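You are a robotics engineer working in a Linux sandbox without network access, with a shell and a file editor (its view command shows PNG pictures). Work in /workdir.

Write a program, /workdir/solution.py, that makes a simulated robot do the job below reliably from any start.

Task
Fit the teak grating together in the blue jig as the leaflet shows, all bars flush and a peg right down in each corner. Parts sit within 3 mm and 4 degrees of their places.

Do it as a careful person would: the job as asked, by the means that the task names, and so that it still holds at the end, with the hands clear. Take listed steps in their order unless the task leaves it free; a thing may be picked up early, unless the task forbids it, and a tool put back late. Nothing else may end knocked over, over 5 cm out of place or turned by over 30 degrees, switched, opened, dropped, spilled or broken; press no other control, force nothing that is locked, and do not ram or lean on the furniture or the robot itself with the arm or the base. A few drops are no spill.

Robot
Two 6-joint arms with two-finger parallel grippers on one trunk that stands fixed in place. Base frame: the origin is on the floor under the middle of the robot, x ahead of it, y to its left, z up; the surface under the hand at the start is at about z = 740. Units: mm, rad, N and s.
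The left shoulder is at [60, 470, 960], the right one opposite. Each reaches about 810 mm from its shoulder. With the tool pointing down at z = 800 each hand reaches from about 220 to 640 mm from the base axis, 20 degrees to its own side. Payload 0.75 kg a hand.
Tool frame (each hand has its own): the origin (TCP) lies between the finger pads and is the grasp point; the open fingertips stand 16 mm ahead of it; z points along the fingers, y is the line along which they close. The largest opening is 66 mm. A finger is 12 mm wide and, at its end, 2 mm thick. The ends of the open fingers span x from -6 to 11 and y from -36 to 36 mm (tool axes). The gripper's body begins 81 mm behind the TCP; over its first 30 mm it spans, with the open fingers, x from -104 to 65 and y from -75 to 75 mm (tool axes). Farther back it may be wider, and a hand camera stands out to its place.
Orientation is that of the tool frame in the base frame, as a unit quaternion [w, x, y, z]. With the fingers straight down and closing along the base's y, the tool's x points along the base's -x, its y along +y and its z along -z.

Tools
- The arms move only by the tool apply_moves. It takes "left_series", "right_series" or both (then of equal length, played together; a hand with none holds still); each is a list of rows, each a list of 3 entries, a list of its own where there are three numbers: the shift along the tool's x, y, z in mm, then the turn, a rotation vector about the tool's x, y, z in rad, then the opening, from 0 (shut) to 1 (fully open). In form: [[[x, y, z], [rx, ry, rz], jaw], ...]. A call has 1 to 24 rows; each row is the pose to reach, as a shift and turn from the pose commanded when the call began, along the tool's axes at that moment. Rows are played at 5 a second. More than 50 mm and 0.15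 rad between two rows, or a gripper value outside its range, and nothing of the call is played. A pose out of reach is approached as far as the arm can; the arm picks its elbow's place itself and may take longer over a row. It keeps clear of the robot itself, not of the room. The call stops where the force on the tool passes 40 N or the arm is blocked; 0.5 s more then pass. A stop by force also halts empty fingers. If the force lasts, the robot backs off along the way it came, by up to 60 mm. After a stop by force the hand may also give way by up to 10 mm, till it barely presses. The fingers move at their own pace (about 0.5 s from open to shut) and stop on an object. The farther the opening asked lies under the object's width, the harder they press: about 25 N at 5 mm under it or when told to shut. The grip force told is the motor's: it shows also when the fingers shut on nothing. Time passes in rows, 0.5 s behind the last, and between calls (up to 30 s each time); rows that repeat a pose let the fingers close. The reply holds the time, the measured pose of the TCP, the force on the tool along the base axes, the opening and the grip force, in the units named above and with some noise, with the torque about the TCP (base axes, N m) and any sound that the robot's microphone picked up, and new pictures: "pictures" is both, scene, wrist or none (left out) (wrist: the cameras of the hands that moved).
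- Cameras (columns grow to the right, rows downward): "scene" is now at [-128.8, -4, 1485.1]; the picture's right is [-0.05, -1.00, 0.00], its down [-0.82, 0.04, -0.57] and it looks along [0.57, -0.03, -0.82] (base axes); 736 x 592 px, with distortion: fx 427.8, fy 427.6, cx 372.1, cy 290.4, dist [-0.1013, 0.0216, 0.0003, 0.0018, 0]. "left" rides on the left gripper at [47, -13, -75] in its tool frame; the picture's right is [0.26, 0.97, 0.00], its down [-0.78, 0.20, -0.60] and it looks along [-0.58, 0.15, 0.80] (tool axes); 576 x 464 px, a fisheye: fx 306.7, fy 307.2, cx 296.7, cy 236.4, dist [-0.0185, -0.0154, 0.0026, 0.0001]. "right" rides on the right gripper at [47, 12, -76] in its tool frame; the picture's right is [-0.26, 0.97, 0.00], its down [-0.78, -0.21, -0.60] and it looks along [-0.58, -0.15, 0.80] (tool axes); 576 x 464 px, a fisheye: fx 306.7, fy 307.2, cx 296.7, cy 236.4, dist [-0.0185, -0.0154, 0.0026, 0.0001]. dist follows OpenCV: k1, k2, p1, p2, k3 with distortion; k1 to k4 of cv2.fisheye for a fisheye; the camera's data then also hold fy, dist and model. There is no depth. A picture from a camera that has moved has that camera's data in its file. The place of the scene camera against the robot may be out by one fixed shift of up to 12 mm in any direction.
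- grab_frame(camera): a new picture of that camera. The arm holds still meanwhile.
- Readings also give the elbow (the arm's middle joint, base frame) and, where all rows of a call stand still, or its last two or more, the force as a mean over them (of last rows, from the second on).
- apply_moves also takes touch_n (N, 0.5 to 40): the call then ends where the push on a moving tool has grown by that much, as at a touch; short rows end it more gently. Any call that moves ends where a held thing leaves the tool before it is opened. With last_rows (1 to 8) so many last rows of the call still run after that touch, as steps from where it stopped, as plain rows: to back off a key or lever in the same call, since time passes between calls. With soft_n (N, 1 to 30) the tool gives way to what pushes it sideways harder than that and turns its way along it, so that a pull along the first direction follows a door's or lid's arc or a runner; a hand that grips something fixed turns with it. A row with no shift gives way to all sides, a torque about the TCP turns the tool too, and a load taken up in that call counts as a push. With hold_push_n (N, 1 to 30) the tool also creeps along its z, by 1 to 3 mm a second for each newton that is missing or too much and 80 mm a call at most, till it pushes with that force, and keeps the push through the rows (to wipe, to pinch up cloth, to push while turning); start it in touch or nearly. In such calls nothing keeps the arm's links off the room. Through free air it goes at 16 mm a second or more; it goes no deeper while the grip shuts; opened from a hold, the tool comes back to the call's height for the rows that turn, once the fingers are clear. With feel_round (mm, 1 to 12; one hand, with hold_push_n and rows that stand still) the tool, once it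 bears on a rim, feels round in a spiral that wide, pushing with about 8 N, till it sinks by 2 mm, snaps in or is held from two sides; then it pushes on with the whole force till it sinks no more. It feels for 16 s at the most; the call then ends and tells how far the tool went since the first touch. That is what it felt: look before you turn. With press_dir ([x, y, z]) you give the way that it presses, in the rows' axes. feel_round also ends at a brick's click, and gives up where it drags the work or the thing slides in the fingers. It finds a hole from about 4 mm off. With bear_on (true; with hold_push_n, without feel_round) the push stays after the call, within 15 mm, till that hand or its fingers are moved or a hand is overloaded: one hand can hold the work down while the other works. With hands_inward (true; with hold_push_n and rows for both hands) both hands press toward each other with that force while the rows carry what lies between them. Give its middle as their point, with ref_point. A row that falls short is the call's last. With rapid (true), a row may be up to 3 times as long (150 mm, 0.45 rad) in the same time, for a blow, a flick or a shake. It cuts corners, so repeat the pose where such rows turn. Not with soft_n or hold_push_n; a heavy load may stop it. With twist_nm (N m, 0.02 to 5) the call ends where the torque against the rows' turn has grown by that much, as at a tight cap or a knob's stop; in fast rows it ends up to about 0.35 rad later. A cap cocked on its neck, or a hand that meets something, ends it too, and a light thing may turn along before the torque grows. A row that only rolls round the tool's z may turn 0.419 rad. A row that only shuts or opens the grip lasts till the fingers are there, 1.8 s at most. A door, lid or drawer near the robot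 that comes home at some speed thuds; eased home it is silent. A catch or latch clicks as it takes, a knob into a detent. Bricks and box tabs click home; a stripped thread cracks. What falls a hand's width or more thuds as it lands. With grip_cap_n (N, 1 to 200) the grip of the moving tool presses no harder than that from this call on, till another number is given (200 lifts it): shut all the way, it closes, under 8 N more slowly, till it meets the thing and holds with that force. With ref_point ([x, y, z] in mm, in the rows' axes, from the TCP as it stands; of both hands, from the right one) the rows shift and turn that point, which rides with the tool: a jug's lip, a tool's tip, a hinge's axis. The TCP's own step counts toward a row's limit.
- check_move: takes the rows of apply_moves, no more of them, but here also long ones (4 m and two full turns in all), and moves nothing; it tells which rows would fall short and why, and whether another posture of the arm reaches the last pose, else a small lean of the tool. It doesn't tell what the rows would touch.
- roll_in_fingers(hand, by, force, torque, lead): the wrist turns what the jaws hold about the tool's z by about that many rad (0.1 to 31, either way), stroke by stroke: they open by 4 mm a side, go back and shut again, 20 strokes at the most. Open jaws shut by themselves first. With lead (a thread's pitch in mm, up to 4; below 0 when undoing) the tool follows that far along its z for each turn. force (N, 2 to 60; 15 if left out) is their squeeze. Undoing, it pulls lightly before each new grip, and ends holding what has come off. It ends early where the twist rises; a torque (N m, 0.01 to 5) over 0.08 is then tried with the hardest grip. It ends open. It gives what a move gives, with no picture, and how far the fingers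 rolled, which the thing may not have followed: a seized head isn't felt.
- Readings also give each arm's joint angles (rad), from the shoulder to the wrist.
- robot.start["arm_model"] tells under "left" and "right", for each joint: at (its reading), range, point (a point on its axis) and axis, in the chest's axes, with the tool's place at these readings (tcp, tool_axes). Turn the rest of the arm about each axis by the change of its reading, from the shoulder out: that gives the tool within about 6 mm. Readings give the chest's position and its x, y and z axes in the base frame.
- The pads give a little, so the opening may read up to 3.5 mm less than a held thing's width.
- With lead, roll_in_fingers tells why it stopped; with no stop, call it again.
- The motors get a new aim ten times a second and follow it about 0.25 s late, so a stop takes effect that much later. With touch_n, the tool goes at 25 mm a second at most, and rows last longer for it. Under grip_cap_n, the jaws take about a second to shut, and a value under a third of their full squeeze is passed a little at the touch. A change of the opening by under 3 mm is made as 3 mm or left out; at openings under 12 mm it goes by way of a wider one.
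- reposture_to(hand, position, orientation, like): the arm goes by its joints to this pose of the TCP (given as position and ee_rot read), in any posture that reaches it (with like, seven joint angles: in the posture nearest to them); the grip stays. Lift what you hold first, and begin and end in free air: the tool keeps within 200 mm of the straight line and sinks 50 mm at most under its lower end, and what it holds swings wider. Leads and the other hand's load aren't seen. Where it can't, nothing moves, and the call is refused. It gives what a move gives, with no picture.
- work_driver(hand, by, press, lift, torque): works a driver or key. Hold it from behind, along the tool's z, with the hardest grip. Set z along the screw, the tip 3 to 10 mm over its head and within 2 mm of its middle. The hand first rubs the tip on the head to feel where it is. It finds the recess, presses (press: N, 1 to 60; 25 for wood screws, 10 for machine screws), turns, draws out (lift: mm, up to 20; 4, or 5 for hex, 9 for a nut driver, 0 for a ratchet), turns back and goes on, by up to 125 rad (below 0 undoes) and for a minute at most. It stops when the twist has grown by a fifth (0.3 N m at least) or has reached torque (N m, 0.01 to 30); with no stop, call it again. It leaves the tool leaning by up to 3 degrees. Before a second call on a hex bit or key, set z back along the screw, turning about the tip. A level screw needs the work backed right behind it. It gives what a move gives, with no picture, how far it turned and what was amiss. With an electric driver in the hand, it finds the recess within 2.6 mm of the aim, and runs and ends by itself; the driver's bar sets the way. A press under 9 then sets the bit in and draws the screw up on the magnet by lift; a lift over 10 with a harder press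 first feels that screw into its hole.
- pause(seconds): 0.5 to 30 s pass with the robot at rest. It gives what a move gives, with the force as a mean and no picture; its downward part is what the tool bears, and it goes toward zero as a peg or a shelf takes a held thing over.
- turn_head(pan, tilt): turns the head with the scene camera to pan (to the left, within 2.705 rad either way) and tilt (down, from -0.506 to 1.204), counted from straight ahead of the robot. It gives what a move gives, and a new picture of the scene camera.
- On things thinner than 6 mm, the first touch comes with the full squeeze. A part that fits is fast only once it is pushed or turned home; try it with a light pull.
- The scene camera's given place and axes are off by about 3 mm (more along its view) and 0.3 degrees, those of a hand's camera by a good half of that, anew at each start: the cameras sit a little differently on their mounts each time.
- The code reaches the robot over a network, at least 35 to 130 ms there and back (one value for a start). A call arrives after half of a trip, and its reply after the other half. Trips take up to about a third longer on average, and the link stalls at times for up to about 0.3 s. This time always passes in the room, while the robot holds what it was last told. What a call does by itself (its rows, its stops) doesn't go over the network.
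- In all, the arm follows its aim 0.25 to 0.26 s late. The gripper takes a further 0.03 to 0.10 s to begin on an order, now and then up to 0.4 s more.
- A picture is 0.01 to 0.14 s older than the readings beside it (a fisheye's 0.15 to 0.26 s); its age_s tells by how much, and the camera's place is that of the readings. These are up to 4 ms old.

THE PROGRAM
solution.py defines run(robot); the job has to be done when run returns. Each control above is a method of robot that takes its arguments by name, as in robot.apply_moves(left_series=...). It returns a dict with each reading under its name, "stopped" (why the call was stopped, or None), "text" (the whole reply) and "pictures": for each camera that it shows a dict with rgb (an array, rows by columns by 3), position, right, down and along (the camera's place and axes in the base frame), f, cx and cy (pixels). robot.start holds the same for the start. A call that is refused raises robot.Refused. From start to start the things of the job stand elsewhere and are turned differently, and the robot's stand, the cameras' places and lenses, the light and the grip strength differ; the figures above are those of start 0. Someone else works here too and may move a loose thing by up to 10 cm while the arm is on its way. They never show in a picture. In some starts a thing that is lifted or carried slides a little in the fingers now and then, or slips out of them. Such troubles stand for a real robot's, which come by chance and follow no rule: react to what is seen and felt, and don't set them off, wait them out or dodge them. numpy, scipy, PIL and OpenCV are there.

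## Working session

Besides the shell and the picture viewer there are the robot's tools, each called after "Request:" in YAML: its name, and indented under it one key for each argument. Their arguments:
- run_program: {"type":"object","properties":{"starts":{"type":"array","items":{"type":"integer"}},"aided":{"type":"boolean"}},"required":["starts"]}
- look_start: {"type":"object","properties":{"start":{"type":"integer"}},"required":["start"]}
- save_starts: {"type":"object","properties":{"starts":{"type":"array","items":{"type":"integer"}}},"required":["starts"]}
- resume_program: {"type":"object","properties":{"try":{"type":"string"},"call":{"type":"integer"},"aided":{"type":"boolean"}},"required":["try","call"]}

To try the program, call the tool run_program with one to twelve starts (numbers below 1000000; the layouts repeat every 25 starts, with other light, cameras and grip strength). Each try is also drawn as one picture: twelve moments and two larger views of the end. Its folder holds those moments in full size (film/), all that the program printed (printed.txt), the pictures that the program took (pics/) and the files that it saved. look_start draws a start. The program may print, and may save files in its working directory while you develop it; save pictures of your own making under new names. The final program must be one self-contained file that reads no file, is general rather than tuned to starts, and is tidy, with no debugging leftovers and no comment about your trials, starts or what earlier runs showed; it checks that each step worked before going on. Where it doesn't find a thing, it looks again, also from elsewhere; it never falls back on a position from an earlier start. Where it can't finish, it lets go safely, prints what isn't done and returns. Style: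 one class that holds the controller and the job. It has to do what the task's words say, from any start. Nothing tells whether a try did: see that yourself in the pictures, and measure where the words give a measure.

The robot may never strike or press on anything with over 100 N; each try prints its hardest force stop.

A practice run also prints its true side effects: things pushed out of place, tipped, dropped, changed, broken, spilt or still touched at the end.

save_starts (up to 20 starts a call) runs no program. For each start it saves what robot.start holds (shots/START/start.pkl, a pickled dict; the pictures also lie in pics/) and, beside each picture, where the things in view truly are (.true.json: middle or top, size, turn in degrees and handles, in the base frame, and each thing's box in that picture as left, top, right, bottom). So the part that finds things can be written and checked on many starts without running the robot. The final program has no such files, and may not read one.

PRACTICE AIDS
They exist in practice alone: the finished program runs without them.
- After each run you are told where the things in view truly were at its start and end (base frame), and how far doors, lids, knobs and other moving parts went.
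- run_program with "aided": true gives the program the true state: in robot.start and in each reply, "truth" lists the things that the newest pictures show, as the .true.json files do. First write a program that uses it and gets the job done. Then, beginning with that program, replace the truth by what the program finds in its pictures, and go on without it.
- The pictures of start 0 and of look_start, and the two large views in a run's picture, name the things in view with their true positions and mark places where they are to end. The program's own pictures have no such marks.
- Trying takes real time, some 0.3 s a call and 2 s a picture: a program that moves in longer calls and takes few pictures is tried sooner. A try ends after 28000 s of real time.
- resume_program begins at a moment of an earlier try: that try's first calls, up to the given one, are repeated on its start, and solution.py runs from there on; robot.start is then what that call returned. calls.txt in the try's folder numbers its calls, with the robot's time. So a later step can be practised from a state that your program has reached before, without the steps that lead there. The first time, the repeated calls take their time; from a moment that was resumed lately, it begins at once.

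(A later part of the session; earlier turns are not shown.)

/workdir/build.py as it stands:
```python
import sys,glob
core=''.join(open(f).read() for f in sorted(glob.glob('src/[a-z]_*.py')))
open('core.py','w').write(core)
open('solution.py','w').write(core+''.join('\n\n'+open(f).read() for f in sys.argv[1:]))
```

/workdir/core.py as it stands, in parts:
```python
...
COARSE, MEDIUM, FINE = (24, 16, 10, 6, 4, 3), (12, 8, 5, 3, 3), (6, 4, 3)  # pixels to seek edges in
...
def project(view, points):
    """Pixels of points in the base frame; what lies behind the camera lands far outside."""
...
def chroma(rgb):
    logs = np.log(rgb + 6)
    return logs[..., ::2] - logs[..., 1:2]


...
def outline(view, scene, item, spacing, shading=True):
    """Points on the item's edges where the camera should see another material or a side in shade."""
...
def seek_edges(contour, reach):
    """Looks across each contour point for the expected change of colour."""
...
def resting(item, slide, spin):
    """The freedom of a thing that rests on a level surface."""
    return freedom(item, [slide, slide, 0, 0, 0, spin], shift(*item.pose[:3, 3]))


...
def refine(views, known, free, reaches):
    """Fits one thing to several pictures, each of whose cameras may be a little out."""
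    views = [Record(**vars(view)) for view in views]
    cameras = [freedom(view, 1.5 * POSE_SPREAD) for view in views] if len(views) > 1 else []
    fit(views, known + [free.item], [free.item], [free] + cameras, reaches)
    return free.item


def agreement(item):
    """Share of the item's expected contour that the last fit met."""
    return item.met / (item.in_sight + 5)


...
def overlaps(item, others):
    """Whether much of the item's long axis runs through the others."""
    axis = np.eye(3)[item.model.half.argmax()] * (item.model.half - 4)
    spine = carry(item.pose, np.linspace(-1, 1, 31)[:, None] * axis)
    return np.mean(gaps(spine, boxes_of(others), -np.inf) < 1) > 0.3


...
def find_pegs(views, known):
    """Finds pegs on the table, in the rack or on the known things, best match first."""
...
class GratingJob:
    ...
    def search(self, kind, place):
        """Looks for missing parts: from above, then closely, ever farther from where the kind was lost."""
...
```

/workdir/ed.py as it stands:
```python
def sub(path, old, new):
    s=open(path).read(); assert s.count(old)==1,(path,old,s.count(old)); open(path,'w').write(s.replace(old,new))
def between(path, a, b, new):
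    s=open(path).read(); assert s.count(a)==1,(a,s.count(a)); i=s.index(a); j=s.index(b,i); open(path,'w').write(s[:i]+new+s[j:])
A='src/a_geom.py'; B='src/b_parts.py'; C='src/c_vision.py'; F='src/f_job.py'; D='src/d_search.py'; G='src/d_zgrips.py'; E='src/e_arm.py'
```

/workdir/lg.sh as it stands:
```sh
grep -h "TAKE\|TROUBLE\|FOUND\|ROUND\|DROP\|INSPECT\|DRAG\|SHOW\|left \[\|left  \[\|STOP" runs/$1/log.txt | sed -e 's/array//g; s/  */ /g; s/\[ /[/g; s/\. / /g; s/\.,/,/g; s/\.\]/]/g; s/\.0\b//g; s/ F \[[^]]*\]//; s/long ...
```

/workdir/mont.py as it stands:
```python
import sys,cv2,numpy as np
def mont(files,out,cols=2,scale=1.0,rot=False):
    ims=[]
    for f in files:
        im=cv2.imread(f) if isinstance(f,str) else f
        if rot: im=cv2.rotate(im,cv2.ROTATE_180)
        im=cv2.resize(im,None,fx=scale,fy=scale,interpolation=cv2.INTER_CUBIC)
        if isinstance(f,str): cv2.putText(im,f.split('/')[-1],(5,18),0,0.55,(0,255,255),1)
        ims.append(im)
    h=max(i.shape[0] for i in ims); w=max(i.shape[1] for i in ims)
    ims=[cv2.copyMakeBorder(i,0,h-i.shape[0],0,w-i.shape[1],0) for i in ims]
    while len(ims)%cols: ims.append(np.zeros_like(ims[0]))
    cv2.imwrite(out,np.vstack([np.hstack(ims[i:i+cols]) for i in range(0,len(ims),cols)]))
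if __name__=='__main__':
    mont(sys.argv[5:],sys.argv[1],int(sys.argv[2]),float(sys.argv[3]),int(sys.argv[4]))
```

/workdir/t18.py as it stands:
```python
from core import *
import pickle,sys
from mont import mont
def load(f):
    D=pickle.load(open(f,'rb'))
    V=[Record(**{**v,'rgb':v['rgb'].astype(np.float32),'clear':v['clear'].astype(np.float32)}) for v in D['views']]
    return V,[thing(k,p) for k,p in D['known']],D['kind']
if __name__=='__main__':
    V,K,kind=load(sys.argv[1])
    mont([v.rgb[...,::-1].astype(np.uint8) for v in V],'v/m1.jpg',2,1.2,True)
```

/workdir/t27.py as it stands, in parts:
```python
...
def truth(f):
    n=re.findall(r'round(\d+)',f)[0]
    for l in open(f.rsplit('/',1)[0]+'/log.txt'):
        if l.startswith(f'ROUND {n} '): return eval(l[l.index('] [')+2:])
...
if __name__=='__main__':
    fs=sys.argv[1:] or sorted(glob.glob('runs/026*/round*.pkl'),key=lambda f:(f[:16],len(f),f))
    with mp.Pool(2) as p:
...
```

Request:
run_program:
  starts: [82,83,84,86,103,110]
  aided: true

```text
start 82: the program ran to its end; ended at 2813 s after 785 calls; force stops 0; side effects: grating peg on the floor; picture: runs/035_start82/film.png
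truly, at the start (base frame, mm): long frame rail middle [526.0, 340.0, 750.0], turned -2.0 degrees; long bearer middle [597.0, 202.0, 750.0], turned 1.0 degrees; long bearer middle [593.0, 446.0, 750.0], turned 176.0 degrees; long frame rail middle [657.0, 264.0, 750.0], turned 0.0 degrees; short frame rail middle [451.0, -298.0, 750.0], turned -92.0 degrees; cross slat middle [374.0, -237.0, 750.0], turned -107.0 degrees; cross slat middle [507.0, -366.0, 750.0], turned -95.0 degrees; cross slat middle [562.0, -309.0, 750.0], turned -88.0 degrees; cross slat middle [700.0, -292.0, 750.0], turned -77.0 degrees; short frame rail middle [611.0, -377.0, 750.0], turned -88.0 degrees; oak peg middle [423.0, 216.0, 755.0], turned -3.0 degrees; oak peg middle [444.0, 72.0, 755.0], turned 119.0 degrees; oak peg middle [374.0, -13.0, 755.0], turned 148.0 degrees; oak peg middle [350.0, -89.0, 755.0], turned 93.0 degrees
truly, at the end (base frame, mm): long frame rail middle [646.0, -10.0, 762.0], turned 90.0 degrees; long bearer middle [540.0, -10.0, 762.0], turned -90.0 degrees; long bearer middle [590.0, -10.0, 762.0], turned 90.0 degrees; long frame rail middle [484.0, -10.0, 762.0], turned -90.0 degrees; short frame rail middle [565.0, 121.0, 762.0], turned 0.0 degrees; cross slat middle [565.0, -35.0, 762.0], turned 0.0 degrees; cross slat middle [565.0, 65.0, 762.0], turned 0.0 degrees; cross slat middle [565.0, 15.0, 762.0], turned 0.0 degrees; cross slat middle [565.0, -85.0, 762.0], turned -180.0 degrees; short frame rail middle [565.0, -141.0, 762.0], turned -180.0 degrees; oak peg middle [423.0, 216.0, 755.0], turned -3.0 degrees; oak peg middle [444.0, 72.0, 755.0], turned 119.0 degrees; oak peg middle [363.0, -24.0, 745.0], turned 133.0 degrees
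Part 1: dropped
Part 5: it slipped out of the fingers
Part 7: dropped
Part 8: dropped
Part 11: dropped
Part 11: it is not where it was
Part 11: it is not where it was
Part 11: it is not where it was
Part 11: it is not where it was
Part 11: it is not where it was
Part 11: it is not where it was
Part 11: it is not where it was
Part 11: it is not where it was
Part 11: it is not where it was
Part 11: it is not where it was
Part 11: it is not where it was
Part 11: it is not where it was
Part 11: it is not where it was
Part 11: it is not where it was
Part 11: it is not where it was
gave up
legs 36 seats 19 troubles 21 fitted 10

start 83: the program ran to its end; ended at 2163 s after 713 calls; force stops 0; side effects: none; picture: runs/035_start83/film.png
truly, at the start (base frame, mm): long frame rail middle [505.0, 439.0, 750.0], turned 0.0 degrees; long bearer middle [574.0, 297.0, 750.0], turned -6.0 degrees; long bearer middle [497.0, 518.0, 750.0], turned -177.0 degrees; long frame rail middle [560.0, 384.0, 750.0], turned -1.0 degrees; short frame rail middle [466.0, -255.0, 750.0], turned -89.0 degrees; cross slat middle [397.0, -168.0, 750.0], turned 88.0 degrees; cross slat middle [508.0, -230.0, 750.0], turned -90.0 degrees; cross slat middle [570.0, -289.0, 750.0], turned -88.0 degrees; cross slat middle [735.0, -257.0, 750.0], turned 89.0 degrees; short frame rail middle [642.0, -207.0, 750.0], turned -107.0 degrees; oak peg middle [425.0, 185.0, 755.0], turned -155.0 degrees; oak peg middle [349.0, 181.0, 755.0], turned -148.0 degrees; oak peg middle [338.0, 96.0, 755.0], turned 95.0 degrees; oak peg middle [364.0, -27.0, 755.0], turned 131.0 degrees
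truly, at the end (base frame, mm): long frame rail middle [646.0, 90.0, 762.0], turned 90.0 degrees; long bearer middle [590.0, 90.0, 762.0], turned 90.0 degrees; long bearer middle [540.0, 90.0, 762.0], turned 90.0 degrees; long frame rail middle [484.0, 90.0, 762.0], turned -90.0 degrees; short frame rail middle [564.0, -41.0, 762.0], turned 180.0 degrees; cross slat middle [565.0, 115.0, 762.0], turned 180.0 degrees; cross slat middle [565.0, 165.0, 762.0], turned 0.0 degrees; cross slat middle [565.0, 65.0, 762.0], turned 180.0 degrees; cross slat middle [565.0, 15.0, 762.0], turned 180.0 degrees; short frame rail middle [565.0, 221.0, 762.0], turned 0.0 degrees; oak peg middle [484.0, 221.0, 767.0], turned -160.0 degrees; oak peg middle [645.0, -42.0, 767.0], turned -149.0 degrees; oak peg middle [645.0, 221.0, 767.0], turned 173.0 degrees
Part 1: dropped
Part 3: dropped
Part 4: dropped
Part 8: dropped
Part 9: dropped
Part 10: no grip could take it, so it was slid aside
Part 12: dropped
Part 13: dropped
Part 14: dropped
The grating is together.
legs 28 seats 21 troubles 8 fitted 14

start 84: the program ran to its end; ended at 2096 s after 652 calls; force stops 6, the hardest at 62 N; side effects: grating peg on the floor; picture: runs/035_start84/film.png
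truly, at the start (base frame, mm): long frame rail middle [499.0, 414.0, 750.0], turned 0.0 degrees; long bearer middle [457.0, 251.0, 750.0], turned -4.0 degrees; long bearer middle [522.0, 554.0, 750.0], turned -150.0 degrees; long frame rail middle [455.0, 330.0, 750.0], turned 0.0 degrees; short frame rail middle [401.0, -268.0, 750.0], turned -94.0 degrees; cross slat middle [323.0, -282.0, 750.0], turned -97.0 degrees; cross slat middle [452.0, -294.0, 750.0], turned -93.0 degrees; cross slat middle [495.0, -246.0, 750.0], turned 88.0 degrees; cross slat middle [692.0, -337.0, 750.0], turned 107.0 degrees; short frame rail middle [588.0, -243.0, 750.0], turned -77.0 degrees; oak peg middle [303.0, 183.0, 755.0], turned -48.0 degrees; oak peg middle [307.0, 148.0, 755.0], turned 71.0 degrees; oak peg middle [310.0, 10.0, 755.0], turned -42.0 degrees; oak peg middle [309.0, 39.0, 755.0], turned -140.0 degrees
truly, at the end (base frame, mm): long frame rail middle [434.0, 40.0, 762.0], turned -90.0 degrees; long bearer middle [490.0, 40.0, 762.0], turned -90.0 degrees; long bearer middle [540.0, 40.0, 762.0], turned 90.0 degrees; long frame rail middle [596.0, 40.0, 762.0], turned 90.0 degrees; short frame rail middle [515.0, 171.0, 762.0], turned 0.0 degrees; cross slat middle [515.0, 15.0, 762.0], turned 0.0 degrees; cross slat middle [515.0, 65.0, 762.0], turned 0.0 degrees; cross slat middle [515.0, 115.0, 762.0], turned -180.0 degrees; cross slat middle [515.0, -35.0, 762.0], turned -180.0 degrees; short frame rail middle [515.0, -91.0, 762.0], turned 180.0 degrees; oak peg middle [303.0, 183.0, 755.0], turned -48.0 degrees; oak peg middle [307.0, 148.0, 755.0], turned 71.0 degrees; oak peg middle [309.0, 39.0, 755.0], turned -140.0 degrees
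Part 3: dropped
Part 5: dropped
Part 6: it is not where it was
Part 7: dropped
Part 8: dropped
Part 9: dropped
Part 11: dropped
Part 11: the arm was stopped on its way
Part 11: the arm was stopped on its way
gave up
legs 26 seats 17 troubles 9 fitted 10

start 86: the program ran to its end; ended at 2143 s after 676 calls; force stops 0; side effects: none; picture: runs/035_start86/film.png
truly, at the start (base frame, mm): long frame rail middle [529.0, 426.0, 750.0], turned 3.0 degrees; long bearer middle [470.0, 147.0, 750.0], turned -175.0 degrees; long bearer middle [514.0, 314.0, 750.0], turned -25.0 degrees; long frame rail middle [457.0, 205.0, 750.0], turned 0.0 degrees; short frame rail middle [361.0, -374.0, 750.0], turned -98.0 degrees; cross slat middle [299.0, -352.0, 750.0], turned -91.0 degrees; cross slat middle [429.0, -367.0, 750.0], turned -93.0 degrees; cross slat middle [513.0, -496.0, 750.0], turned -76.0 degrees; cross slat middle [724.0, -441.0, 750.0], turned -85.0 degrees; short frame rail middle [591.0, -339.0, 750.0], turned -89.0 degrees; oak peg middle [368.0, 12.0, 755.0], turned 133.0 degrees; oak peg middle [296.0, -103.0, 755.0], turned -49.0 degrees; oak peg middle [391.0, -124.0, 755.0], turned 44.0 degrees; oak peg middle [328.0, -228.0, 755.0], turned 87.0 degrees
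truly, at the end (base frame, mm): long frame rail middle [434.0, -60.0, 762.0], turned -90.0 degrees; long bearer middle [540.0, -60.0, 762.0], turned 90.0 degrees; long bearer middle [490.0, -60.0, 762.0], turned -90.0 degrees; long frame rail middle [596.0, -60.0, 762.0], turned 90.0 degrees; short frame rail middle [515.0, -191.0, 762.0], turned 0.0 degrees; cross slat middle [99.0, -212.0, 56.0], turned 12.0 degrees; cross slat middle [515.0, -34.0, 762.0], turned 0.0 degrees; cross slat middle [515.0, 15.0, 762.0], turned 0.0 degrees; cross slat middle [724.0, -441.0, 750.0], turned -85.0 degrees; short frame rail middle [515.0, 71.0, 762.0], turned 0.0 degrees; oak peg middle [368.0, 12.0, 755.0], turned 133.0 degrees; oak peg middle [296.0, -103.0, 755.0], turned -49.0 degrees; oak peg middle [391.0, -124.0, 755.0], turned 44.0 degrees; oak peg middle [328.0, -228.0, 755.0], turned 87.0 degrees
Part 1: it slipped out of the fingers
Part 1: dropped
Part 4: it slipped out of the fingers
Part 4: dropped
Part 5: dropped
Part 5: it does not lie as it was put
Part 6: dropped
Part 7: dropped
Part 8: dropped
Part 9: dropped
gave up
legs 25 seats 20 troubles 10 fitted 8

start 103: the program ran to its end; ended at 1710 s after 624 calls; force stops 0; side effects: none; picture: runs/035_start103/film.png
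truly, at the start (base frame, mm): long frame rail middle [457.0, 453.0, 750.0], turned 1.0 degrees; long bearer middle [546.0, 146.0, 750.0], turned -1.0 degrees; long bearer middle [511.0, 350.0, 750.0], turned 5.0 degrees; long frame rail middle [566.0, 265.0, 750.0], turned -174.0 degrees; short frame rail middle [389.0, -354.0, 750.0], turned -87.0 degrees; cross slat middle [314.0, -240.0, 750.0], turned 87.0 degrees; cross slat middle [460.0, -419.0, 750.0], turned -100.0 degrees; cross slat middle [573.0, -408.0, 750.0], turned -76.0 degrees; cross slat middle [569.0, -267.0, 750.0], turned 177.0 degrees; short frame rail middle [709.0, -373.0, 750.0], turned -91.0 degrees; oak peg middle [359.0, 120.0, 755.0], turned -103.0 degrees; oak peg middle [331.0, 118.0, 755.0], turned -148.0 degrees; oak peg middle [306.0, -83.0, 755.0], turned 89.0 degrees; oak peg middle [384.0, -128.0, 755.0], turned 78.0 degrees
truly, at the end (base frame, mm): long frame rail middle [434.0, -60.0, 762.0], turned -90.0 degrees; long bearer middle [540.0, -60.0, 762.0], turned -90.0 degrees; long bearer middle [490.0, -60.0, 762.0], turned -90.0 degrees; long frame rail middle [596.0, -60.0, 762.0], turned 90.0 degrees; short frame rail middle [515.0, 71.0, 762.0], turned 0.0 degrees; cross slat middle [515.0, -135.0, 762.0], turned -180.0 degrees; cross slat middle [515.0, -85.0, 762.0], turned -180.0 degrees; cross slat middle [515.0, 15.0, 762.0], turned 0.0 degrees; cross slat middle [515.0, -35.0, 762.0], turned -180.0 degrees; short frame rail middle [515.0, -191.0, 762.0], turned -180.0 degrees; oak peg middle [434.0, 70.0, 767.0], turned -138.0 degrees; oak peg middle [596.0, 71.0, 767.0], turned 86.0 degrees; oak peg middle [596.0, -191.0, 767.0], turned 95.0 degrees
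Part 1: dropped
Part 2: dropped
Part 3: dropped
Part 5: dropped
Part 5: it does not lie as it was put
Part 12: dropped
The grating is together.
legs 23 seats 22 troubles 6 fitted 14

start 110: the program ran to its end; ended at 2049 s after 686 calls; force stops 0; side effects: none; picture: runs/035_start110/film.png
truly, at the start (base frame, mm): long frame rail middle [421.0, 243.0, 750.0], turned 3.0 degrees; long bearer middle [503.0, 105.0, 750.0], turned -4.0 degrees; long bearer middle [494.0, 323.0, 750.0], turned -12.0 degrees; long frame rail middle [459.0, 177.0, 750.0], turned 1.0 degrees; short frame rail middle [353.0, -532.0, 750.0], turned -87.0 degrees; cross slat middle [286.0, -445.0, 750.0], turned -90.0 degrees; cross slat middle [454.0, -490.0, 750.0], turned 88.0 degrees; cross slat middle [432.0, -342.0, 750.0], turned -167.0 degrees; cross slat middle [704.0, -355.0, 750.0], turned 19.0 degrees; short frame rail middle [583.0, -474.0, 750.0], turned 20.0 degrees; oak peg middle [266.0, -9.0, 755.0], turned 108.0 degrees; oak peg middle [271.0, -70.0, 755.0], turned 41.0 degrees; oak peg middle [321.0, -80.0, 755.0], turned 22.0 degrees; oak peg middle [327.0, -176.0, 745.0], turned -90.0 degrees
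truly, at the end (base frame, mm): long frame rail middle [384.0, -110.0, 762.0], turned 90.0 degrees; long bearer middle [490.0, -110.0, 762.0], turned -90.0 degrees; long bearer middle [440.0, -110.0, 762.0], turned -90.0 degrees; long frame rail middle [546.0, -110.0, 762.0], turned -90.0 degrees; short frame rail middle [464.0, -241.0, 762.0], turned 180.0 degrees; cross slat middle [465.0, -185.0, 762.0], turned 0.0 degrees; cross slat middle [465.0, -135.0, 762.0], turned -180.0 degrees; cross slat middle [465.0, -35.0, 762.0], turned -180.0 degrees; cross slat middle [465.0, -85.0, 762.0], turned 0.0 degrees; short frame rail middle [466.0, 21.0, 762.0], turned 0.0 degrees; oak peg middle [546.0, -241.0, 767.0], turned 179.0 degrees; oak peg middle [385.0, 20.0, 767.0], turned 68.0 degrees; oak peg middle [383.0, -242.0, 767.0], turned -174.0 degrees
Part 1: dropped
Part 6: dropped
Part 8: dropped
Part 8: it does not lie as it was put
Part 11: dropped
Part 12: dropped
Part 13: dropped
Part 14: dropped
The grating is together.
legs 26 seats 20 troubles 8 fitted 14
```

```bash
cd /workdir; for s in 82 84; do echo == $s; bash lg.sh 035_start$s 230 | grep -v "INSPECT\|left \[" | sed -n '/TAKE 10/,$p' | head -16; done; echo == 86; bash lg.sh 035_start86 200 | grep -v "INSPECT\|left \[" | sed -n '/TAKE 8/,$p' | head -8; echo == 110;  bash lg.sh 035_start110 200 | grep -v "INSPECT" | sed -n '/TAKE 10/,$p' | grep -v "ROUND\|TROUBLE"; echo; grep -B3 -A1 "does not lie" runs/035_start{86,103,110}/log.txt | grep "left \|TROUBLE" | cut -c1-170
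```

```text
== 82
TAKE 10 peg [360.7 -89.2 755 ] roll 0 left final cost 2.2 at [0 0 6] pitch 0.5 w 10 lean -0 call 499 t1538
DROP lift 0.4 [358.3 -86.2 794.5]
TROUBLE dropped at [358.3 -86.2 794.5] call 509
ROUND 5 [358.3 -86.2] [([444, 72, 755], 119, 0), ([363, -24, 745], 133, 90)]
FOUND [(([372, -23, 745]), ([-1, 0, -0]), '36/79')]
TAKE 10 peg [372.4 -23.2 745 ] roll 0 left STAGE cost 1 at [0 2 -0] pitch 1.57 w 30 lean -0 call 525 t1620
TROUBLE it is not where it was at [372.4 -23.2 745 ] call 527
ROUND 6 [372.4 -23.2] [([444, 72, 755], 119, 0), ([363, -24, 745], 133, 90)]
FOUND [(([373, -23, 745]), ([-1, -0, 0]), '46/89')]
TAKE 10 peg [372.5 -23.1 745 ] roll 0 left STAGE cost 14.4 at [2.5 0 0 ] pitch 1.57 w 10 lean 0 call 540 t1698
TROUBLE it is not where it was at [372.2 -22.3 745 ] call 543
ROUND 7 [372.2 -22.3] [([444, 72, 755], 119, 0), ([363, -24, 745], 133, 90)]
FOUND [(([373, -23, 745]), ([-1, -0, 0]), '43/90')]
TAKE 10 peg [372.5 -23.1 745 ] roll 0 left STAGE cost 14.4 at [2.5 0 0 ] pitch 1.57 w 10 lean 0 call 559 t1784
TROUBLE it is not where it was at [372.5 -23.1 745 ] call 561
ROUND 8 [372.5 -23.1] [([444, 72, 755], 119, 0), ([363, -24, 745], 133, 90)]
== 84
TAKE 10 peg [318.7 12.7 755 ] roll 0 left final cost 0 at [0 0 6] pitch 0.2 w 10 lean -0 call 558 t1772
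DROP lift 0.3 [316.1 15 795.7]
TROUBLE dropped at [316.1 15 795.7] call 567
ROUND 7 [316.1 15 ] [([303, 183, 755], -48, 0), ([307, 148, 755], 71, 0), ([447, -127, 5], 92, 90), ([309, 39, 755], -140, 0)]
ROUND 8 [305.1 30.1] [([303, 183, 755], -48, 0), ([307, 148, 755], 71, 0), ([309, 39, 755], -140, 0)]
ROUND 9 [450.4 30.1] [([307, 148, 755], 71, 0), ([447, -127, 5], 92, 90), ([309, 39, 755], -140, 0)]
ROUND 10 [305.1 -122.8] [([309, 39, 755], -140, 0)]
FOUND [(([356, -54, 745]), ([-1, 0, 0]), '25/47')]
TAKE 10 peg [356.1 -54 745 ] roll 0 right STAGE cost 1 at [0 2 -0] pitch 1.57 w 30 lean -0 call 598 t1926
 !!STOP stopped in row 5 (right hand): the force on the tool passed its limit 1940.3 call 604
 !!STOP stopped in row 4 (right hand): the force on the tool passed its limit 1959.1 call 607
TROUBLE the arm was stopped on its way at [356.4 -53.4 743.9] call 608
 !!STOP stopped in row 3 (right hand): the force on the tool passed its limit 1961.9 call 609
ROUND 11 [356.5 -53.8] [([309, 39, 755], -140, 0)]
ROUND 12 [305.1 -122.8] [([309, 39, 755], -140, 0)]
FOUND [(([355, -54, 745]), ([-1, 0, -0]), '34/47')]
== 86
TAKE 8 CS [303.8 -355.8 750 ] roll 0 right final cost 1 at [-49.5 0 0.6] pitch 0.05 w 18 lean -0 call 624 t1979
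DROP lift -0.6 [307.7 -354.7 790.9]
TROUBLE dropped at [307.7 -354.7 790.9] call 635
ROUND 10 [307.7 -354.7] []
ROUND 11 [292.7 -299 ] []
ROUND 12 [292.7 -448.9] []
ROUND 13 [445.1 -299 ] []
ROUND 14 [445.1 -448.9] []
== 110
TAKE 10 peg [326.5 -78 755 ] roll 0 left final cost 0.5 at [0 0 6] pitch 0.35 w 10 lean -0 call 427 t1281
DROP lift -0.3 [325.3 -77.6 793 ]
FOUND [(([328, -43, 745]), ([-1, -0, -0]), '84/89')]
TAKE 10 peg [328.4 -42.8 745 ] roll 0 right STAGE cost 1 at [-4.5 0.5 -0 ] pitch 1.57 w 30 lean 0 call 455 t1362
 left [2.6 -0.4 -0.1] 84/84 dist 2.6
TAKE 10 peg [425.1 -544.4 745 ] roll 0 right final cost 5 at [0 0 6] pitch 0.78 w 10 lean 0 call 478 t1435
 left [0.1 -0.2 -0 ] 25/36 dist 0.3
TAKE 11 peg [268.9 -7.8 755 ] roll 0 right final cost 0.2 at [0 0 6] pitch 0.2 w 10 lean -0 call 500 t1488
DROP lift -0.2 [270.8 -10.2 796.8]
FOUND [(([255, -9, 745]), ([-1, -0, -0]), '107/107')]
TAKE 11 peg [255.4 -9.3 745 ] roll 0 right final cost 6.2 at [0.8 0 10 ] pitch 1.02 w 10 lean -0 call 526 t1586
 left [0 -0 0.2] 32/38 dist 0.3
TAKE 12 peg [275.2 -69.6 755 ] roll 0 left final cost 0.2 at [0 0 6] pitch 0.2 w 10 lean 0 call 551 t1668
DROP lift -0.2 [273.9 -65.7 793.8]
FOUND [(([271, -67, 755]), ([-0, 0, 1]), '108/116')]
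TAKE 12 peg [271.4 -66.7 755 ] roll 0 left final cost 0.2 at [0 0 6] pitch 0.2 w 10 lean -0 call 578 t1753
 left [0.5 0.1 0.2] 34/39 dist 0.5
TAKE 13 peg [333.5 -175 745 ] roll 0 right STAGE cost 13.6 at [2.5 0 0 ] pitch 1.57 w 10 lean -0 call 601 t1818
DROP lift -0.3 [331.6 -175.2 786.3]
FOUND [(([343, -176, 745]), ([-1, -0, 0]), '100/101')]
TAKE 13 peg [343.2 -175.6 745 ] roll 0 right STAGE cost 10.7 at [0.8 0 0 ] pitch 1.02 w 10 lean -0 call 626 t1891
 left [1.7 -1.5 0.4] 80/80 dist 2.3
TAKE 13 peg [620 -585 755.4] roll 0 right final cost 0.3 at [0 0 6] pitch 0.2 w 10 lean -0 call 648 t1974
 left [-0.8 0.1 -0.1] 30/35 dist 0.8

runs/035_start86/log.txt-    left  [-0.4 -0.7 -3.6 -0.4 -2.6 -5.6] F [-8. -1.  1.] 57/571 dist 6.5
runs/035_start86/log.txt:TROUBLE it does not lie as it was put at [ 607.9 -314.2  750.4] call 316
runs/035_start103/log.txt-    left  [ 0.4 -1.3  1.1  0.4  1.2  0.1] F [14.  1. -4.] 75/553 dist 2.1
runs/035_start103/log.txt:TROUBLE it does not lie as it was put at [630.4 464.2 750.6] call 292
runs/035_start110/log.txt-    left  [ 0.1  0.3 -1.4  0.1  1.5 -3.4] F [-13.  -2.   0.] 36/523 dist 4.0
runs/035_start110/log.txt:TROUBLE it does not lie as it was put at [ 630.  -480.5  747.6] call 321
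```

```bash
cd /workdir; for s in 034_start76 034_start78 034_start79 034_start80 034_start81 035_start82 035_start83 035_start84 035_start86 035_start103 035_start110; do bash lg.sh $s 150 | grep -v INSPECT | grep -A4 " TIP " | grep "TIP\|left \[\|FOUND\|DROP\|slipped" | awk '/TIP/{printf "\n%s %s r%s %s w%s: ",$3,$4,$8,$9,$(NF-5);n=0;next} {n++; if(n<=2) printf "%s | ",$0}' | cut -c1-200; done; python t18.py runs/035_start82/round5.pkl
```

```text
LB [447.4 rroll 1 w20: TROUBLE it slipped out of the fingers at [445.2 35.2 804.4] call 140 | FOUND [(([445, 36, 769]), ([-0, -1, -0]), '1185/1251')] | 
LB [445.5 rroll 1 w20:  left [-4 3.6 -2.9 -1.6 1.2 -2 ] 539/597 dist 6.3 | DROP lift 0.6 [422.8 189.2 787.5] | 
LB [420.4 rroll 1 w20:  left [1.6 -1.3 -0.1 2 -1.7 0.2] 577/615 dist 2.8 | TROUBLE it slipped out of the fingers at [420.7 375.4 788 ] call 230 | 
CS [401.3 r1 right w20:  left [0.9 5 -2 1.2 -4.5 -2 ] 503/527 dist 6.5 |  left [-0.2 0.3 -0.7 -0.6 -0 -1 ] 225/229 dist 1.3 | 
CS [601.8 rroll 1 w20:  left [0.5 0.9 0.5 0.6 -1.1 -0.3] 75/533 dist 1.5 | FOUND [(([625, -551, 750]), ([0, -0, 1]), '868/920')] | 
SR [478.2 rroll 1 w20:  left [0.9 -0.9 0.2 0.9 1.2 -0.6] 501/534 dist 1.9 | 

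LB [506.4 rroll 1 w20:  left [-0.1 1.4 -0.7 1 -0.4 -0.6] 597/617 dist 1.7 |  left [-0.2 -0.5 0.6 0 -0.2 -1 ] 454/480 dist 1.3 | 
LB [385.8 r2 left w18:  left [-2.2 -0.1 -0.4 -2.2 -0.7 0.1] 843/861 dist 2.4 | 
LB [575.9 r1 left w20:  left [-5 3.7 -0.5 0.1 -1.6 -0.1] 595/620 dist 6.7 |  left [0.2 -0.8 0.6 0.6 -0.3 -0.6] 565/604 dist 1.1 | 
SR [439.1 r1 left w20:  left [-0.2 0.8 0.7 -0.2 -0.5 -0.8] 531/569 dist 1.3 |  left [-0.3 -0.5 -1.3 -0.3 -0.5 -1.2] 280/317 dist 1.5 | 

SR [511 rroll 1 w20:  left [-0.2 0.5 -0.3 -0.9 1.3 0.3] 431/438 dist 1.9 |  left [-0.1 0.7 -0.4 -0.6 -0.2 -0.6] 291/302 dist 1.1 | 

CS [438.8 r1 right w20:  left [-1.9 -2.5 -3.5 -2.1 -2.7 -3 ] 137/417 dist 4.7 | FOUND [(([449, -209, 750]), ([-0, 0, 1]), '728/803')] | 

SR [735.1 rroll 2 w30:  left [2.2 1.4 -0.1 2.2 0.6 -0.4] 483/543 dist 2.8 | 
SR [528.1 r1 right w20:  left [0.7 3.1 -0.2 0.7 2.7 -0.3] 505/548 dist 3.4 |  left [0.2 -0.1 -0.6 0.3 -0.1 -1.1] 285/317 dist 1.4 | 
CS [398 r1 right w20:  left [1.2 -2.8 -0.4 1.2 -2.9 0.6] 484/487 dist 3.3 |  left [0.3 -0.2 -0.6 -0.2 0.3 -0.6] 190/195 dist 0.8 | 

CS [532.5 r2 left w18:  left [-1.9 -2.1 -0.2 -1.9 -0.2 0 ] 528/560 dist 3.1 | 
CS [628 r1 left w20:  left [-0.3 -7.2 -0.3 -0.5 1.6 0.1] 516/538 dist 8 |  left [0.2 -0.1 -0.8 -0 0.3 -1.1] 208/220 dist 1.2 | 
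CS [481.1 r1 right w20:  left [-4.4 3.2 -1.1 -0.8 -0.5 -1.1] 477/483 dist 6.1 |  left [-0.3 0.3 -0.4 0.1 0.7 -0.5] 162/164 dist 0.9 | 

LB [555.1 r1 left w20:  left [1.7 -0.9 -0.7 -5.4 5.9 -1.2] 552/585 dist 8.7 |  left [0.4 -0.2 -0.2 0.8 0 -1.2] 544/570 dist 1.6 | 
CS [402.4 rroll 1 w20:  left [-2.9 -1.2 -2.5 -4.6 -1.2 -0.7] 508/552 dist 5 |  left [0.1 -0.8 -1.1 0 -0.6 -1.2] 225/225 dist 1.4 | 
CS [563.9 rroll 1 w20:  left [-2.4 -0.5 -1.4 -4.3 -0.5 -0.8] 527/551 dist 4.6 |  left [0.3 -0.5 -1.1 0 -0.2 -1 ] 198/200 dist 1.3 | 

SR [472.4 r1 left w20:  left [0 3.5 0.1 0 2.8 -0.4] 492/553 dist 3.6 |  left [-0.5 -0.3 -0.2 -0.4 -0.3 -0.6] 299/322 dist 0.9 | 
CS [446.5 rroll 1 w20:  left [-0.4 0.7 -0.6 -0.5 -1.9 0 ] 514/545 dist 2.3 |  left [-0.5 -0.4 -0.1 -0.5 -0.3 -0.1] 203/205 dist 0.6 | 
CS [569.6 r1 right w20:  left [-0.5 0.1 -1.1 -0.5 -0.9 -0.5] 515/534 dist 1.5 |  left [-0.9 -1.1 0.4 -1.2 -0.8 0.5] 146/155 dist 1.5 | 

LB [500.8 rroll 1 w20:  left [-1 0.8 -2.6 0.3 -0.6 -1.3] 522/594 dist 3.1 |  left [-0 -0.7 0.6 0.2 -0.4 0.6] 472/501 dist 1.3 | 
SR [658.1 rroll 2 w30:  left [-0.4 -0.7 -3.6 -0.4 -2.6 -5.6] 57/571 dist 6.5 | FOUND [(([611, -326, 755]), ([-0, -1, -0]), '872/1043')] | 
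SR [611.4 rroll 1 w20:  left [-2 3.1 -0.5 -2 2.7 -0.4] 534/557 dist 3.9 |  left [0.1 -0 -0.2 0.1 0.1 -0.2] 404/416 dist 0.3 | 
SR [366.7 rroll 1 w20:  left [1 5.9 -0.8 1 7.1 -0.7] 511/544 dist 7.6 |  left [-0.3 0.2 -0.6 -0.3 0.2 -0.9] 276/294 dist 1.1 | 
CS [496.8 rroll 1 w20:  left [-5.2 3 -0.7 -1.5 -0.9 -1 ] 468/480 dist 6.6 |  left [0.2 0.1 -0.1 0.4 0.2 0.2] 188/193 dist 0.7 | 
CS [456.5 rroll 1 w20:  left [-0.5 3.3 -1.4 -0.4 -0.3 -1.3] 519/542 dist 4.2 |  left [0.5 0.2 -0.6 0.4 0 -0.5] 210/216 dist 0.9 | 

SR [449.6 r1 left w20:  left [0.4 -1.3 1.1 0.4 1.2 0.1] 75/553 dist 2.1 | FOUND [(([632, 458, 750]), ([-0, -0, 1]), '850/925')] | 

CS [702.3 rroll 1 w20:  left [0.1 0.3 -1.4 0.1 1.5 -3.4] 36/523 dist 4 | FOUND [(([630, -460, 749]), ([-0, 1, -0]), '828/879')] | 
CS [629.7 rroll 1 w20:  left [-0.8 2.1 -0.4 -0.7 -1.6 -0.5] 471/525 dist 2.8 |  left [-0.6 0.6 -0.4 -0.6 0.5 -0.9] 214/223 dist 1.3 | 
```

View /workdir/v/m1.jpg

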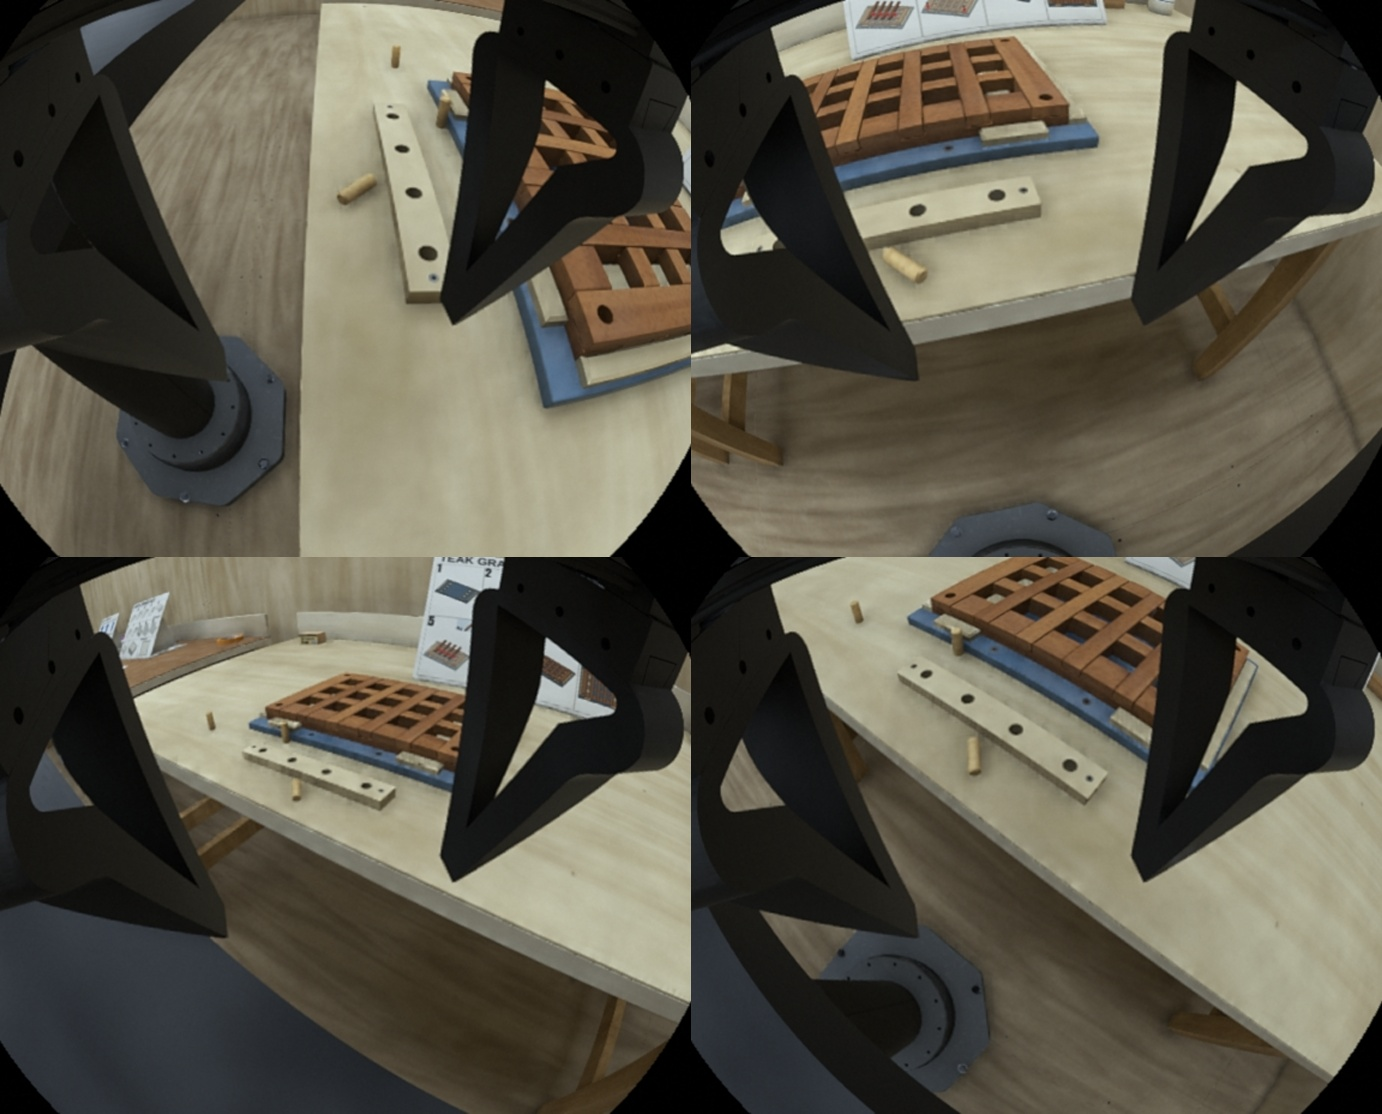

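```bash
cd /workdir; cat > t34.py <<'EOF'
from t18 import *
np.set_printoptions(linewidth=200,suppress=True,precision=2)
def crop(v,K,p,r=26,z=6):
    c=project(v,p.pose[None,:3,3])[0].round().astype(int); im=np.pad(v.rgb[...,::-1],((r,r),(r,r),(0,0))).astype(np.uint8)
    if not(0<=c[0]<576 and 0<=c[1]<464): return np.zeros((2*r*z,2*r*z,3),np.uint8)
    im=cv2.resize(im[c[1]:c[1]+2*r,c[0]:c[0]+2*r],None,fx=z,fy=z,interpolation=cv2.INTER_CUBIC)
    k=outline(v,K+[p],p,3)
    if k:
        seek_edges(k,3); off=((k.seen-k.pixel)*k.normal).sum(1)
        for u,o,f in zip(k.pixel,off,k.found): cv2.circle(im,tuple(((u-c+r+.5)*z).astype(int).tolist()),2,(0,255,0) if f and abs(o)<1.3 else (255,0,0) if f else (0,0,255),-1)
    return im
if __name__=='__main__':
    rows=[]
    for f in sys.argv[1:]:
        V,K,kind=load(f); P=find_pegs(V,K)
        for p in P[:1]:
            print(f,p.pose[:3,3],p.pose[:3,2],p.met,p.in_sight); rows.append(np.hstack([crop(v,K,p) for v in V]))
            v=V[0]; c=project(v,p.pose[None,:3,3])[0].round().astype(int); print(chroma(v.rgb[c[1]-2:c[1]+3,c[0]-2:c[0]+3].mean((0,1))),v.rgb[c[1],c[0]],chroma(np.median(v.rgb[c[1]-30:c[1]+30,c[0]-30:c[0]+30],axis=(0,1))),np.median(v.rgb[c[1]-30:c[1]+30,c[0]-30:c[0]+30],axis=(0,1)))
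    cv2.imwrite('v/m1.jpg',np.vstack(rows))
EOF
python t34.py runs/035_start82/round5.pkl runs/035_start82/round7.pkl runs/035_start84/round10.pkl runs/034_start81/round8.pkl
```

```text
runs/035_start82/round5.pkl [432.49 206.66 755.  ] [0. 0. 1.] 24 28
[ 0.14 -0.37] [121. 101.  64.] [ 0.01 -0.15] [195. 193. 166.]
runs/035_start82/round7.pkl [372.51 -23.12 745.  ] [0.57 0.82 0.  ] 43 90
[ 0.11 -0.32] [165. 147. 105.] [ 0.04 -0.21] [152. 146. 117.]
runs/035_start84/round10.pkl [311.2  134.34 755.  ] [-0.  0.  1.] 16 26
[ 0.2  -0.37] [131. 105.  72.] [ 0.1  -0.23] [185. 167. 131.]
runs/034_start81/round8.pkl [331.14  32.53 745.  ] [ 0.25  0.97 -0.  ] 72 76
[ 0.21 -0.41] [139. 109.  70.] [ 0.12 -0.23] [142. 125.  98.]
```

View /workdir/v/m1.jpg

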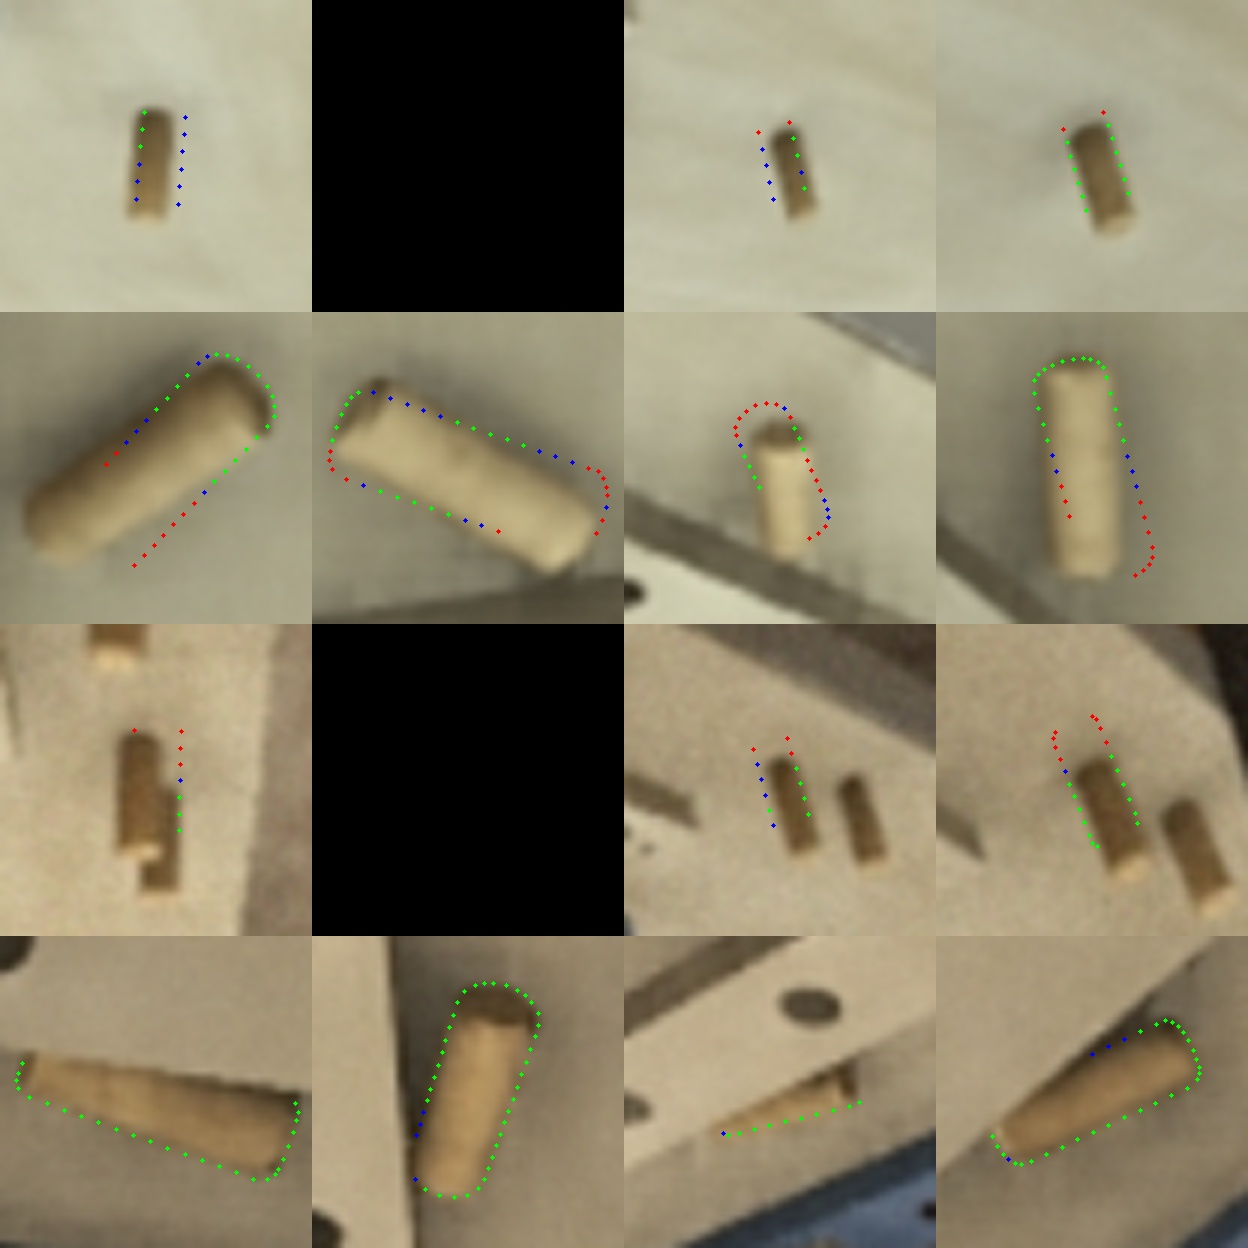

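```bash
cd /workdir; cat > t35.py <<'EOF'
from t18 import *
import re,glob,time,multiprocessing as mp
from t27 import truth
def one(f):
    V,K,kind=load(f)
    if kind!='peg': return None
    T=truth(f); F=find_pegs(V,K)
    T=[x for x in T if x[0][2]>700 and not any(np.linalg.norm(k.pose[:3,3]-x[0])<15 and k.kind==kind for k in K)]
    out=[]
    for b in F:
        m=min(T,key=lambda x:np.linalg.norm(b.pose[:3,3]-x[0]),default=None); tilt=np.degrees(np.arccos(abs(b.pose[2,2]).clip(0,1)))
        d=b.pose[:3,3]-m[0] if m else np.full(3,99)
        ok=m and np.linalg.norm(d[:2])<17 and abs(d[2])<3 and abs(tilt-m[2])<12
        out.append(f"{'ok' if ok else 'x'}{b.met}/{b.in_sight}")
    return f"{f[5:-4].replace('_start',':').replace('round','')} {[x[0][2] for x in T]} {' '.join(out)}"
if __name__=='__main__':
    fs=sorted(glob.glob('runs/03[45]*/round*.pkl')+glob.glob('runs/026*/round*.pkl'),key=lambda f:(f[:16],len(f),f))
    fs=[f for f in fs if pickle.load(open(f,'rb'))['kind']=='peg']
    fs=[f for f in fs if not re.search(r'034_start80/round(1[3-9]|2[0-9])|034_start81/round(1[1-9]|2[0-9])|035_start82/round(9|1[0-9]|2[0-9])',f)]
    with mp.Pool(2) as p: print('\n'.join(r for r in p.map(one,fs) if r))
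EOF
python t35.py > /tmp/a.txt; python - <<'EOF'
from ed import *
between(D,'''    for peg in guesses:
        nearest''','''    return pegs
''','''    for peg in guesses:
        nearest = sorted(views, key=lambda view: np.linalg.norm(view.pose[:3, 3] - peg.pose[:3, 3]))
        refine(nearest[:4], known, resting(peg, 2.5, 0.25), (5, 3, 3) if peg.pose[2, 2] > 0.5 else MEDIUM)
    for peg in sorted(guesses, key=agreement, reverse=True):
        solid_things = [item for item in known + pegs if item.kind != "jig" or peg.pose[2, 2] < 0.5]
        if agreement(peg) > 0.4 and not overlaps(peg, solid_things):
            pegs.append(peg)
''')
EOF
python build.py; python t35.py > /tmp/b.txt; paste -d'|' /tmp/a.txt <(sed 's/.*\]//' /tmp/b.txt)
```

```text
026:34/18 [745.0] ok86/93| ok86/93
026:34/19 [745.0] x12/20 x4/4| x12/20
026:34/20 [745.0] ok111/117 x44/74 x6/6| ok110/116 x8/8 x45/76
026:34/21 [745.0] | 
026:34/22 [745.0] x25/28| 
034:76/14 [755.0, 745.0, 765.0] ok74/82| ok73/81 x37/87
034:76/15 [755.0, 745.0, 757.0] | 
034:76/16 [755.0, 745.0, 757.0] x44/73 x10/19| x43/71 x10/19
034:79/8 [777.0] ok64/100| ok65/98
034:79/9 [777.0] ok64/83| ok66/81
034:79/10 [777.0] ok109/122 x12/22| ok107/121 x12/22
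034:79/11 [745.0] ok114/114| ok114/114
034:79/12 [745.0] ok39/43| ok41/42
034:79/13 [777.0] ok121/137| ok121/138
034:80/9 [757.0] ok85/91| ok83/89
034:80/10 [745.0] ok77/82| ok77/82
034:80/11 [745.0] ok45/45| ok45/45
034:80/12 [745.0] ok94/96| ok94/96 x7/10
034:81/6 [745.0] x77/78 ok86/98| x77/78 ok87/99
034:81/7 [745.0] ok118/121| ok118/121
034:81/8 [745.0] ok72/76| ok73/77 x10/18
034:81/9 [745.0] ok48/51 x26/40 x10/19| ok49/52 x18/21 x26/40
034:81/10 [745.0] ok58/61| ok60/62
034:81/30 [] x6/9| x6/9
034:81/31 [] x12/24 x12/24 x16/34| x13/22 x12/24 x12/24
035:103/6 [745.0] ok118/118 x12/24| ok118/118 x12/23
035:110/5 [745.0] ok84/89 x41/64| ok84/89 x41/64
035:110/6 [] x107/107| x107/107 x6/9
035:110/7 [755.0] ok108/116 x24/53| ok106/116 x24/53
035:110/8 [745.0] ok100/101| ok101/101
035:82/5 [745.0] x24/28 x13/24 ok36/79| x24/28
035:82/6 [745.0] ok46/89| ok63/98
035:82/7 [745.0] ok43/90| ok62/97
035:82/8 [745.0] ok44/91| ok54/99
035:83/7 [745.0] ok107/111| ok107/111
035:83/8 [755.0] ok124/126 x13/23| ok124/126 x13/23
035:83/9 [745.0] ok109/114 x9/14| ok109/114 x9/14
035:84/7 [] | 
035:84/8 [] x9/16| x13/13
035:84/9 [] x23/26| x23/26
035:84/10 [] x16/26 x18/32 x25/47| x16/26 x18/32
035:84/11 [] | 
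035:84/12 [] x34/47| 
```

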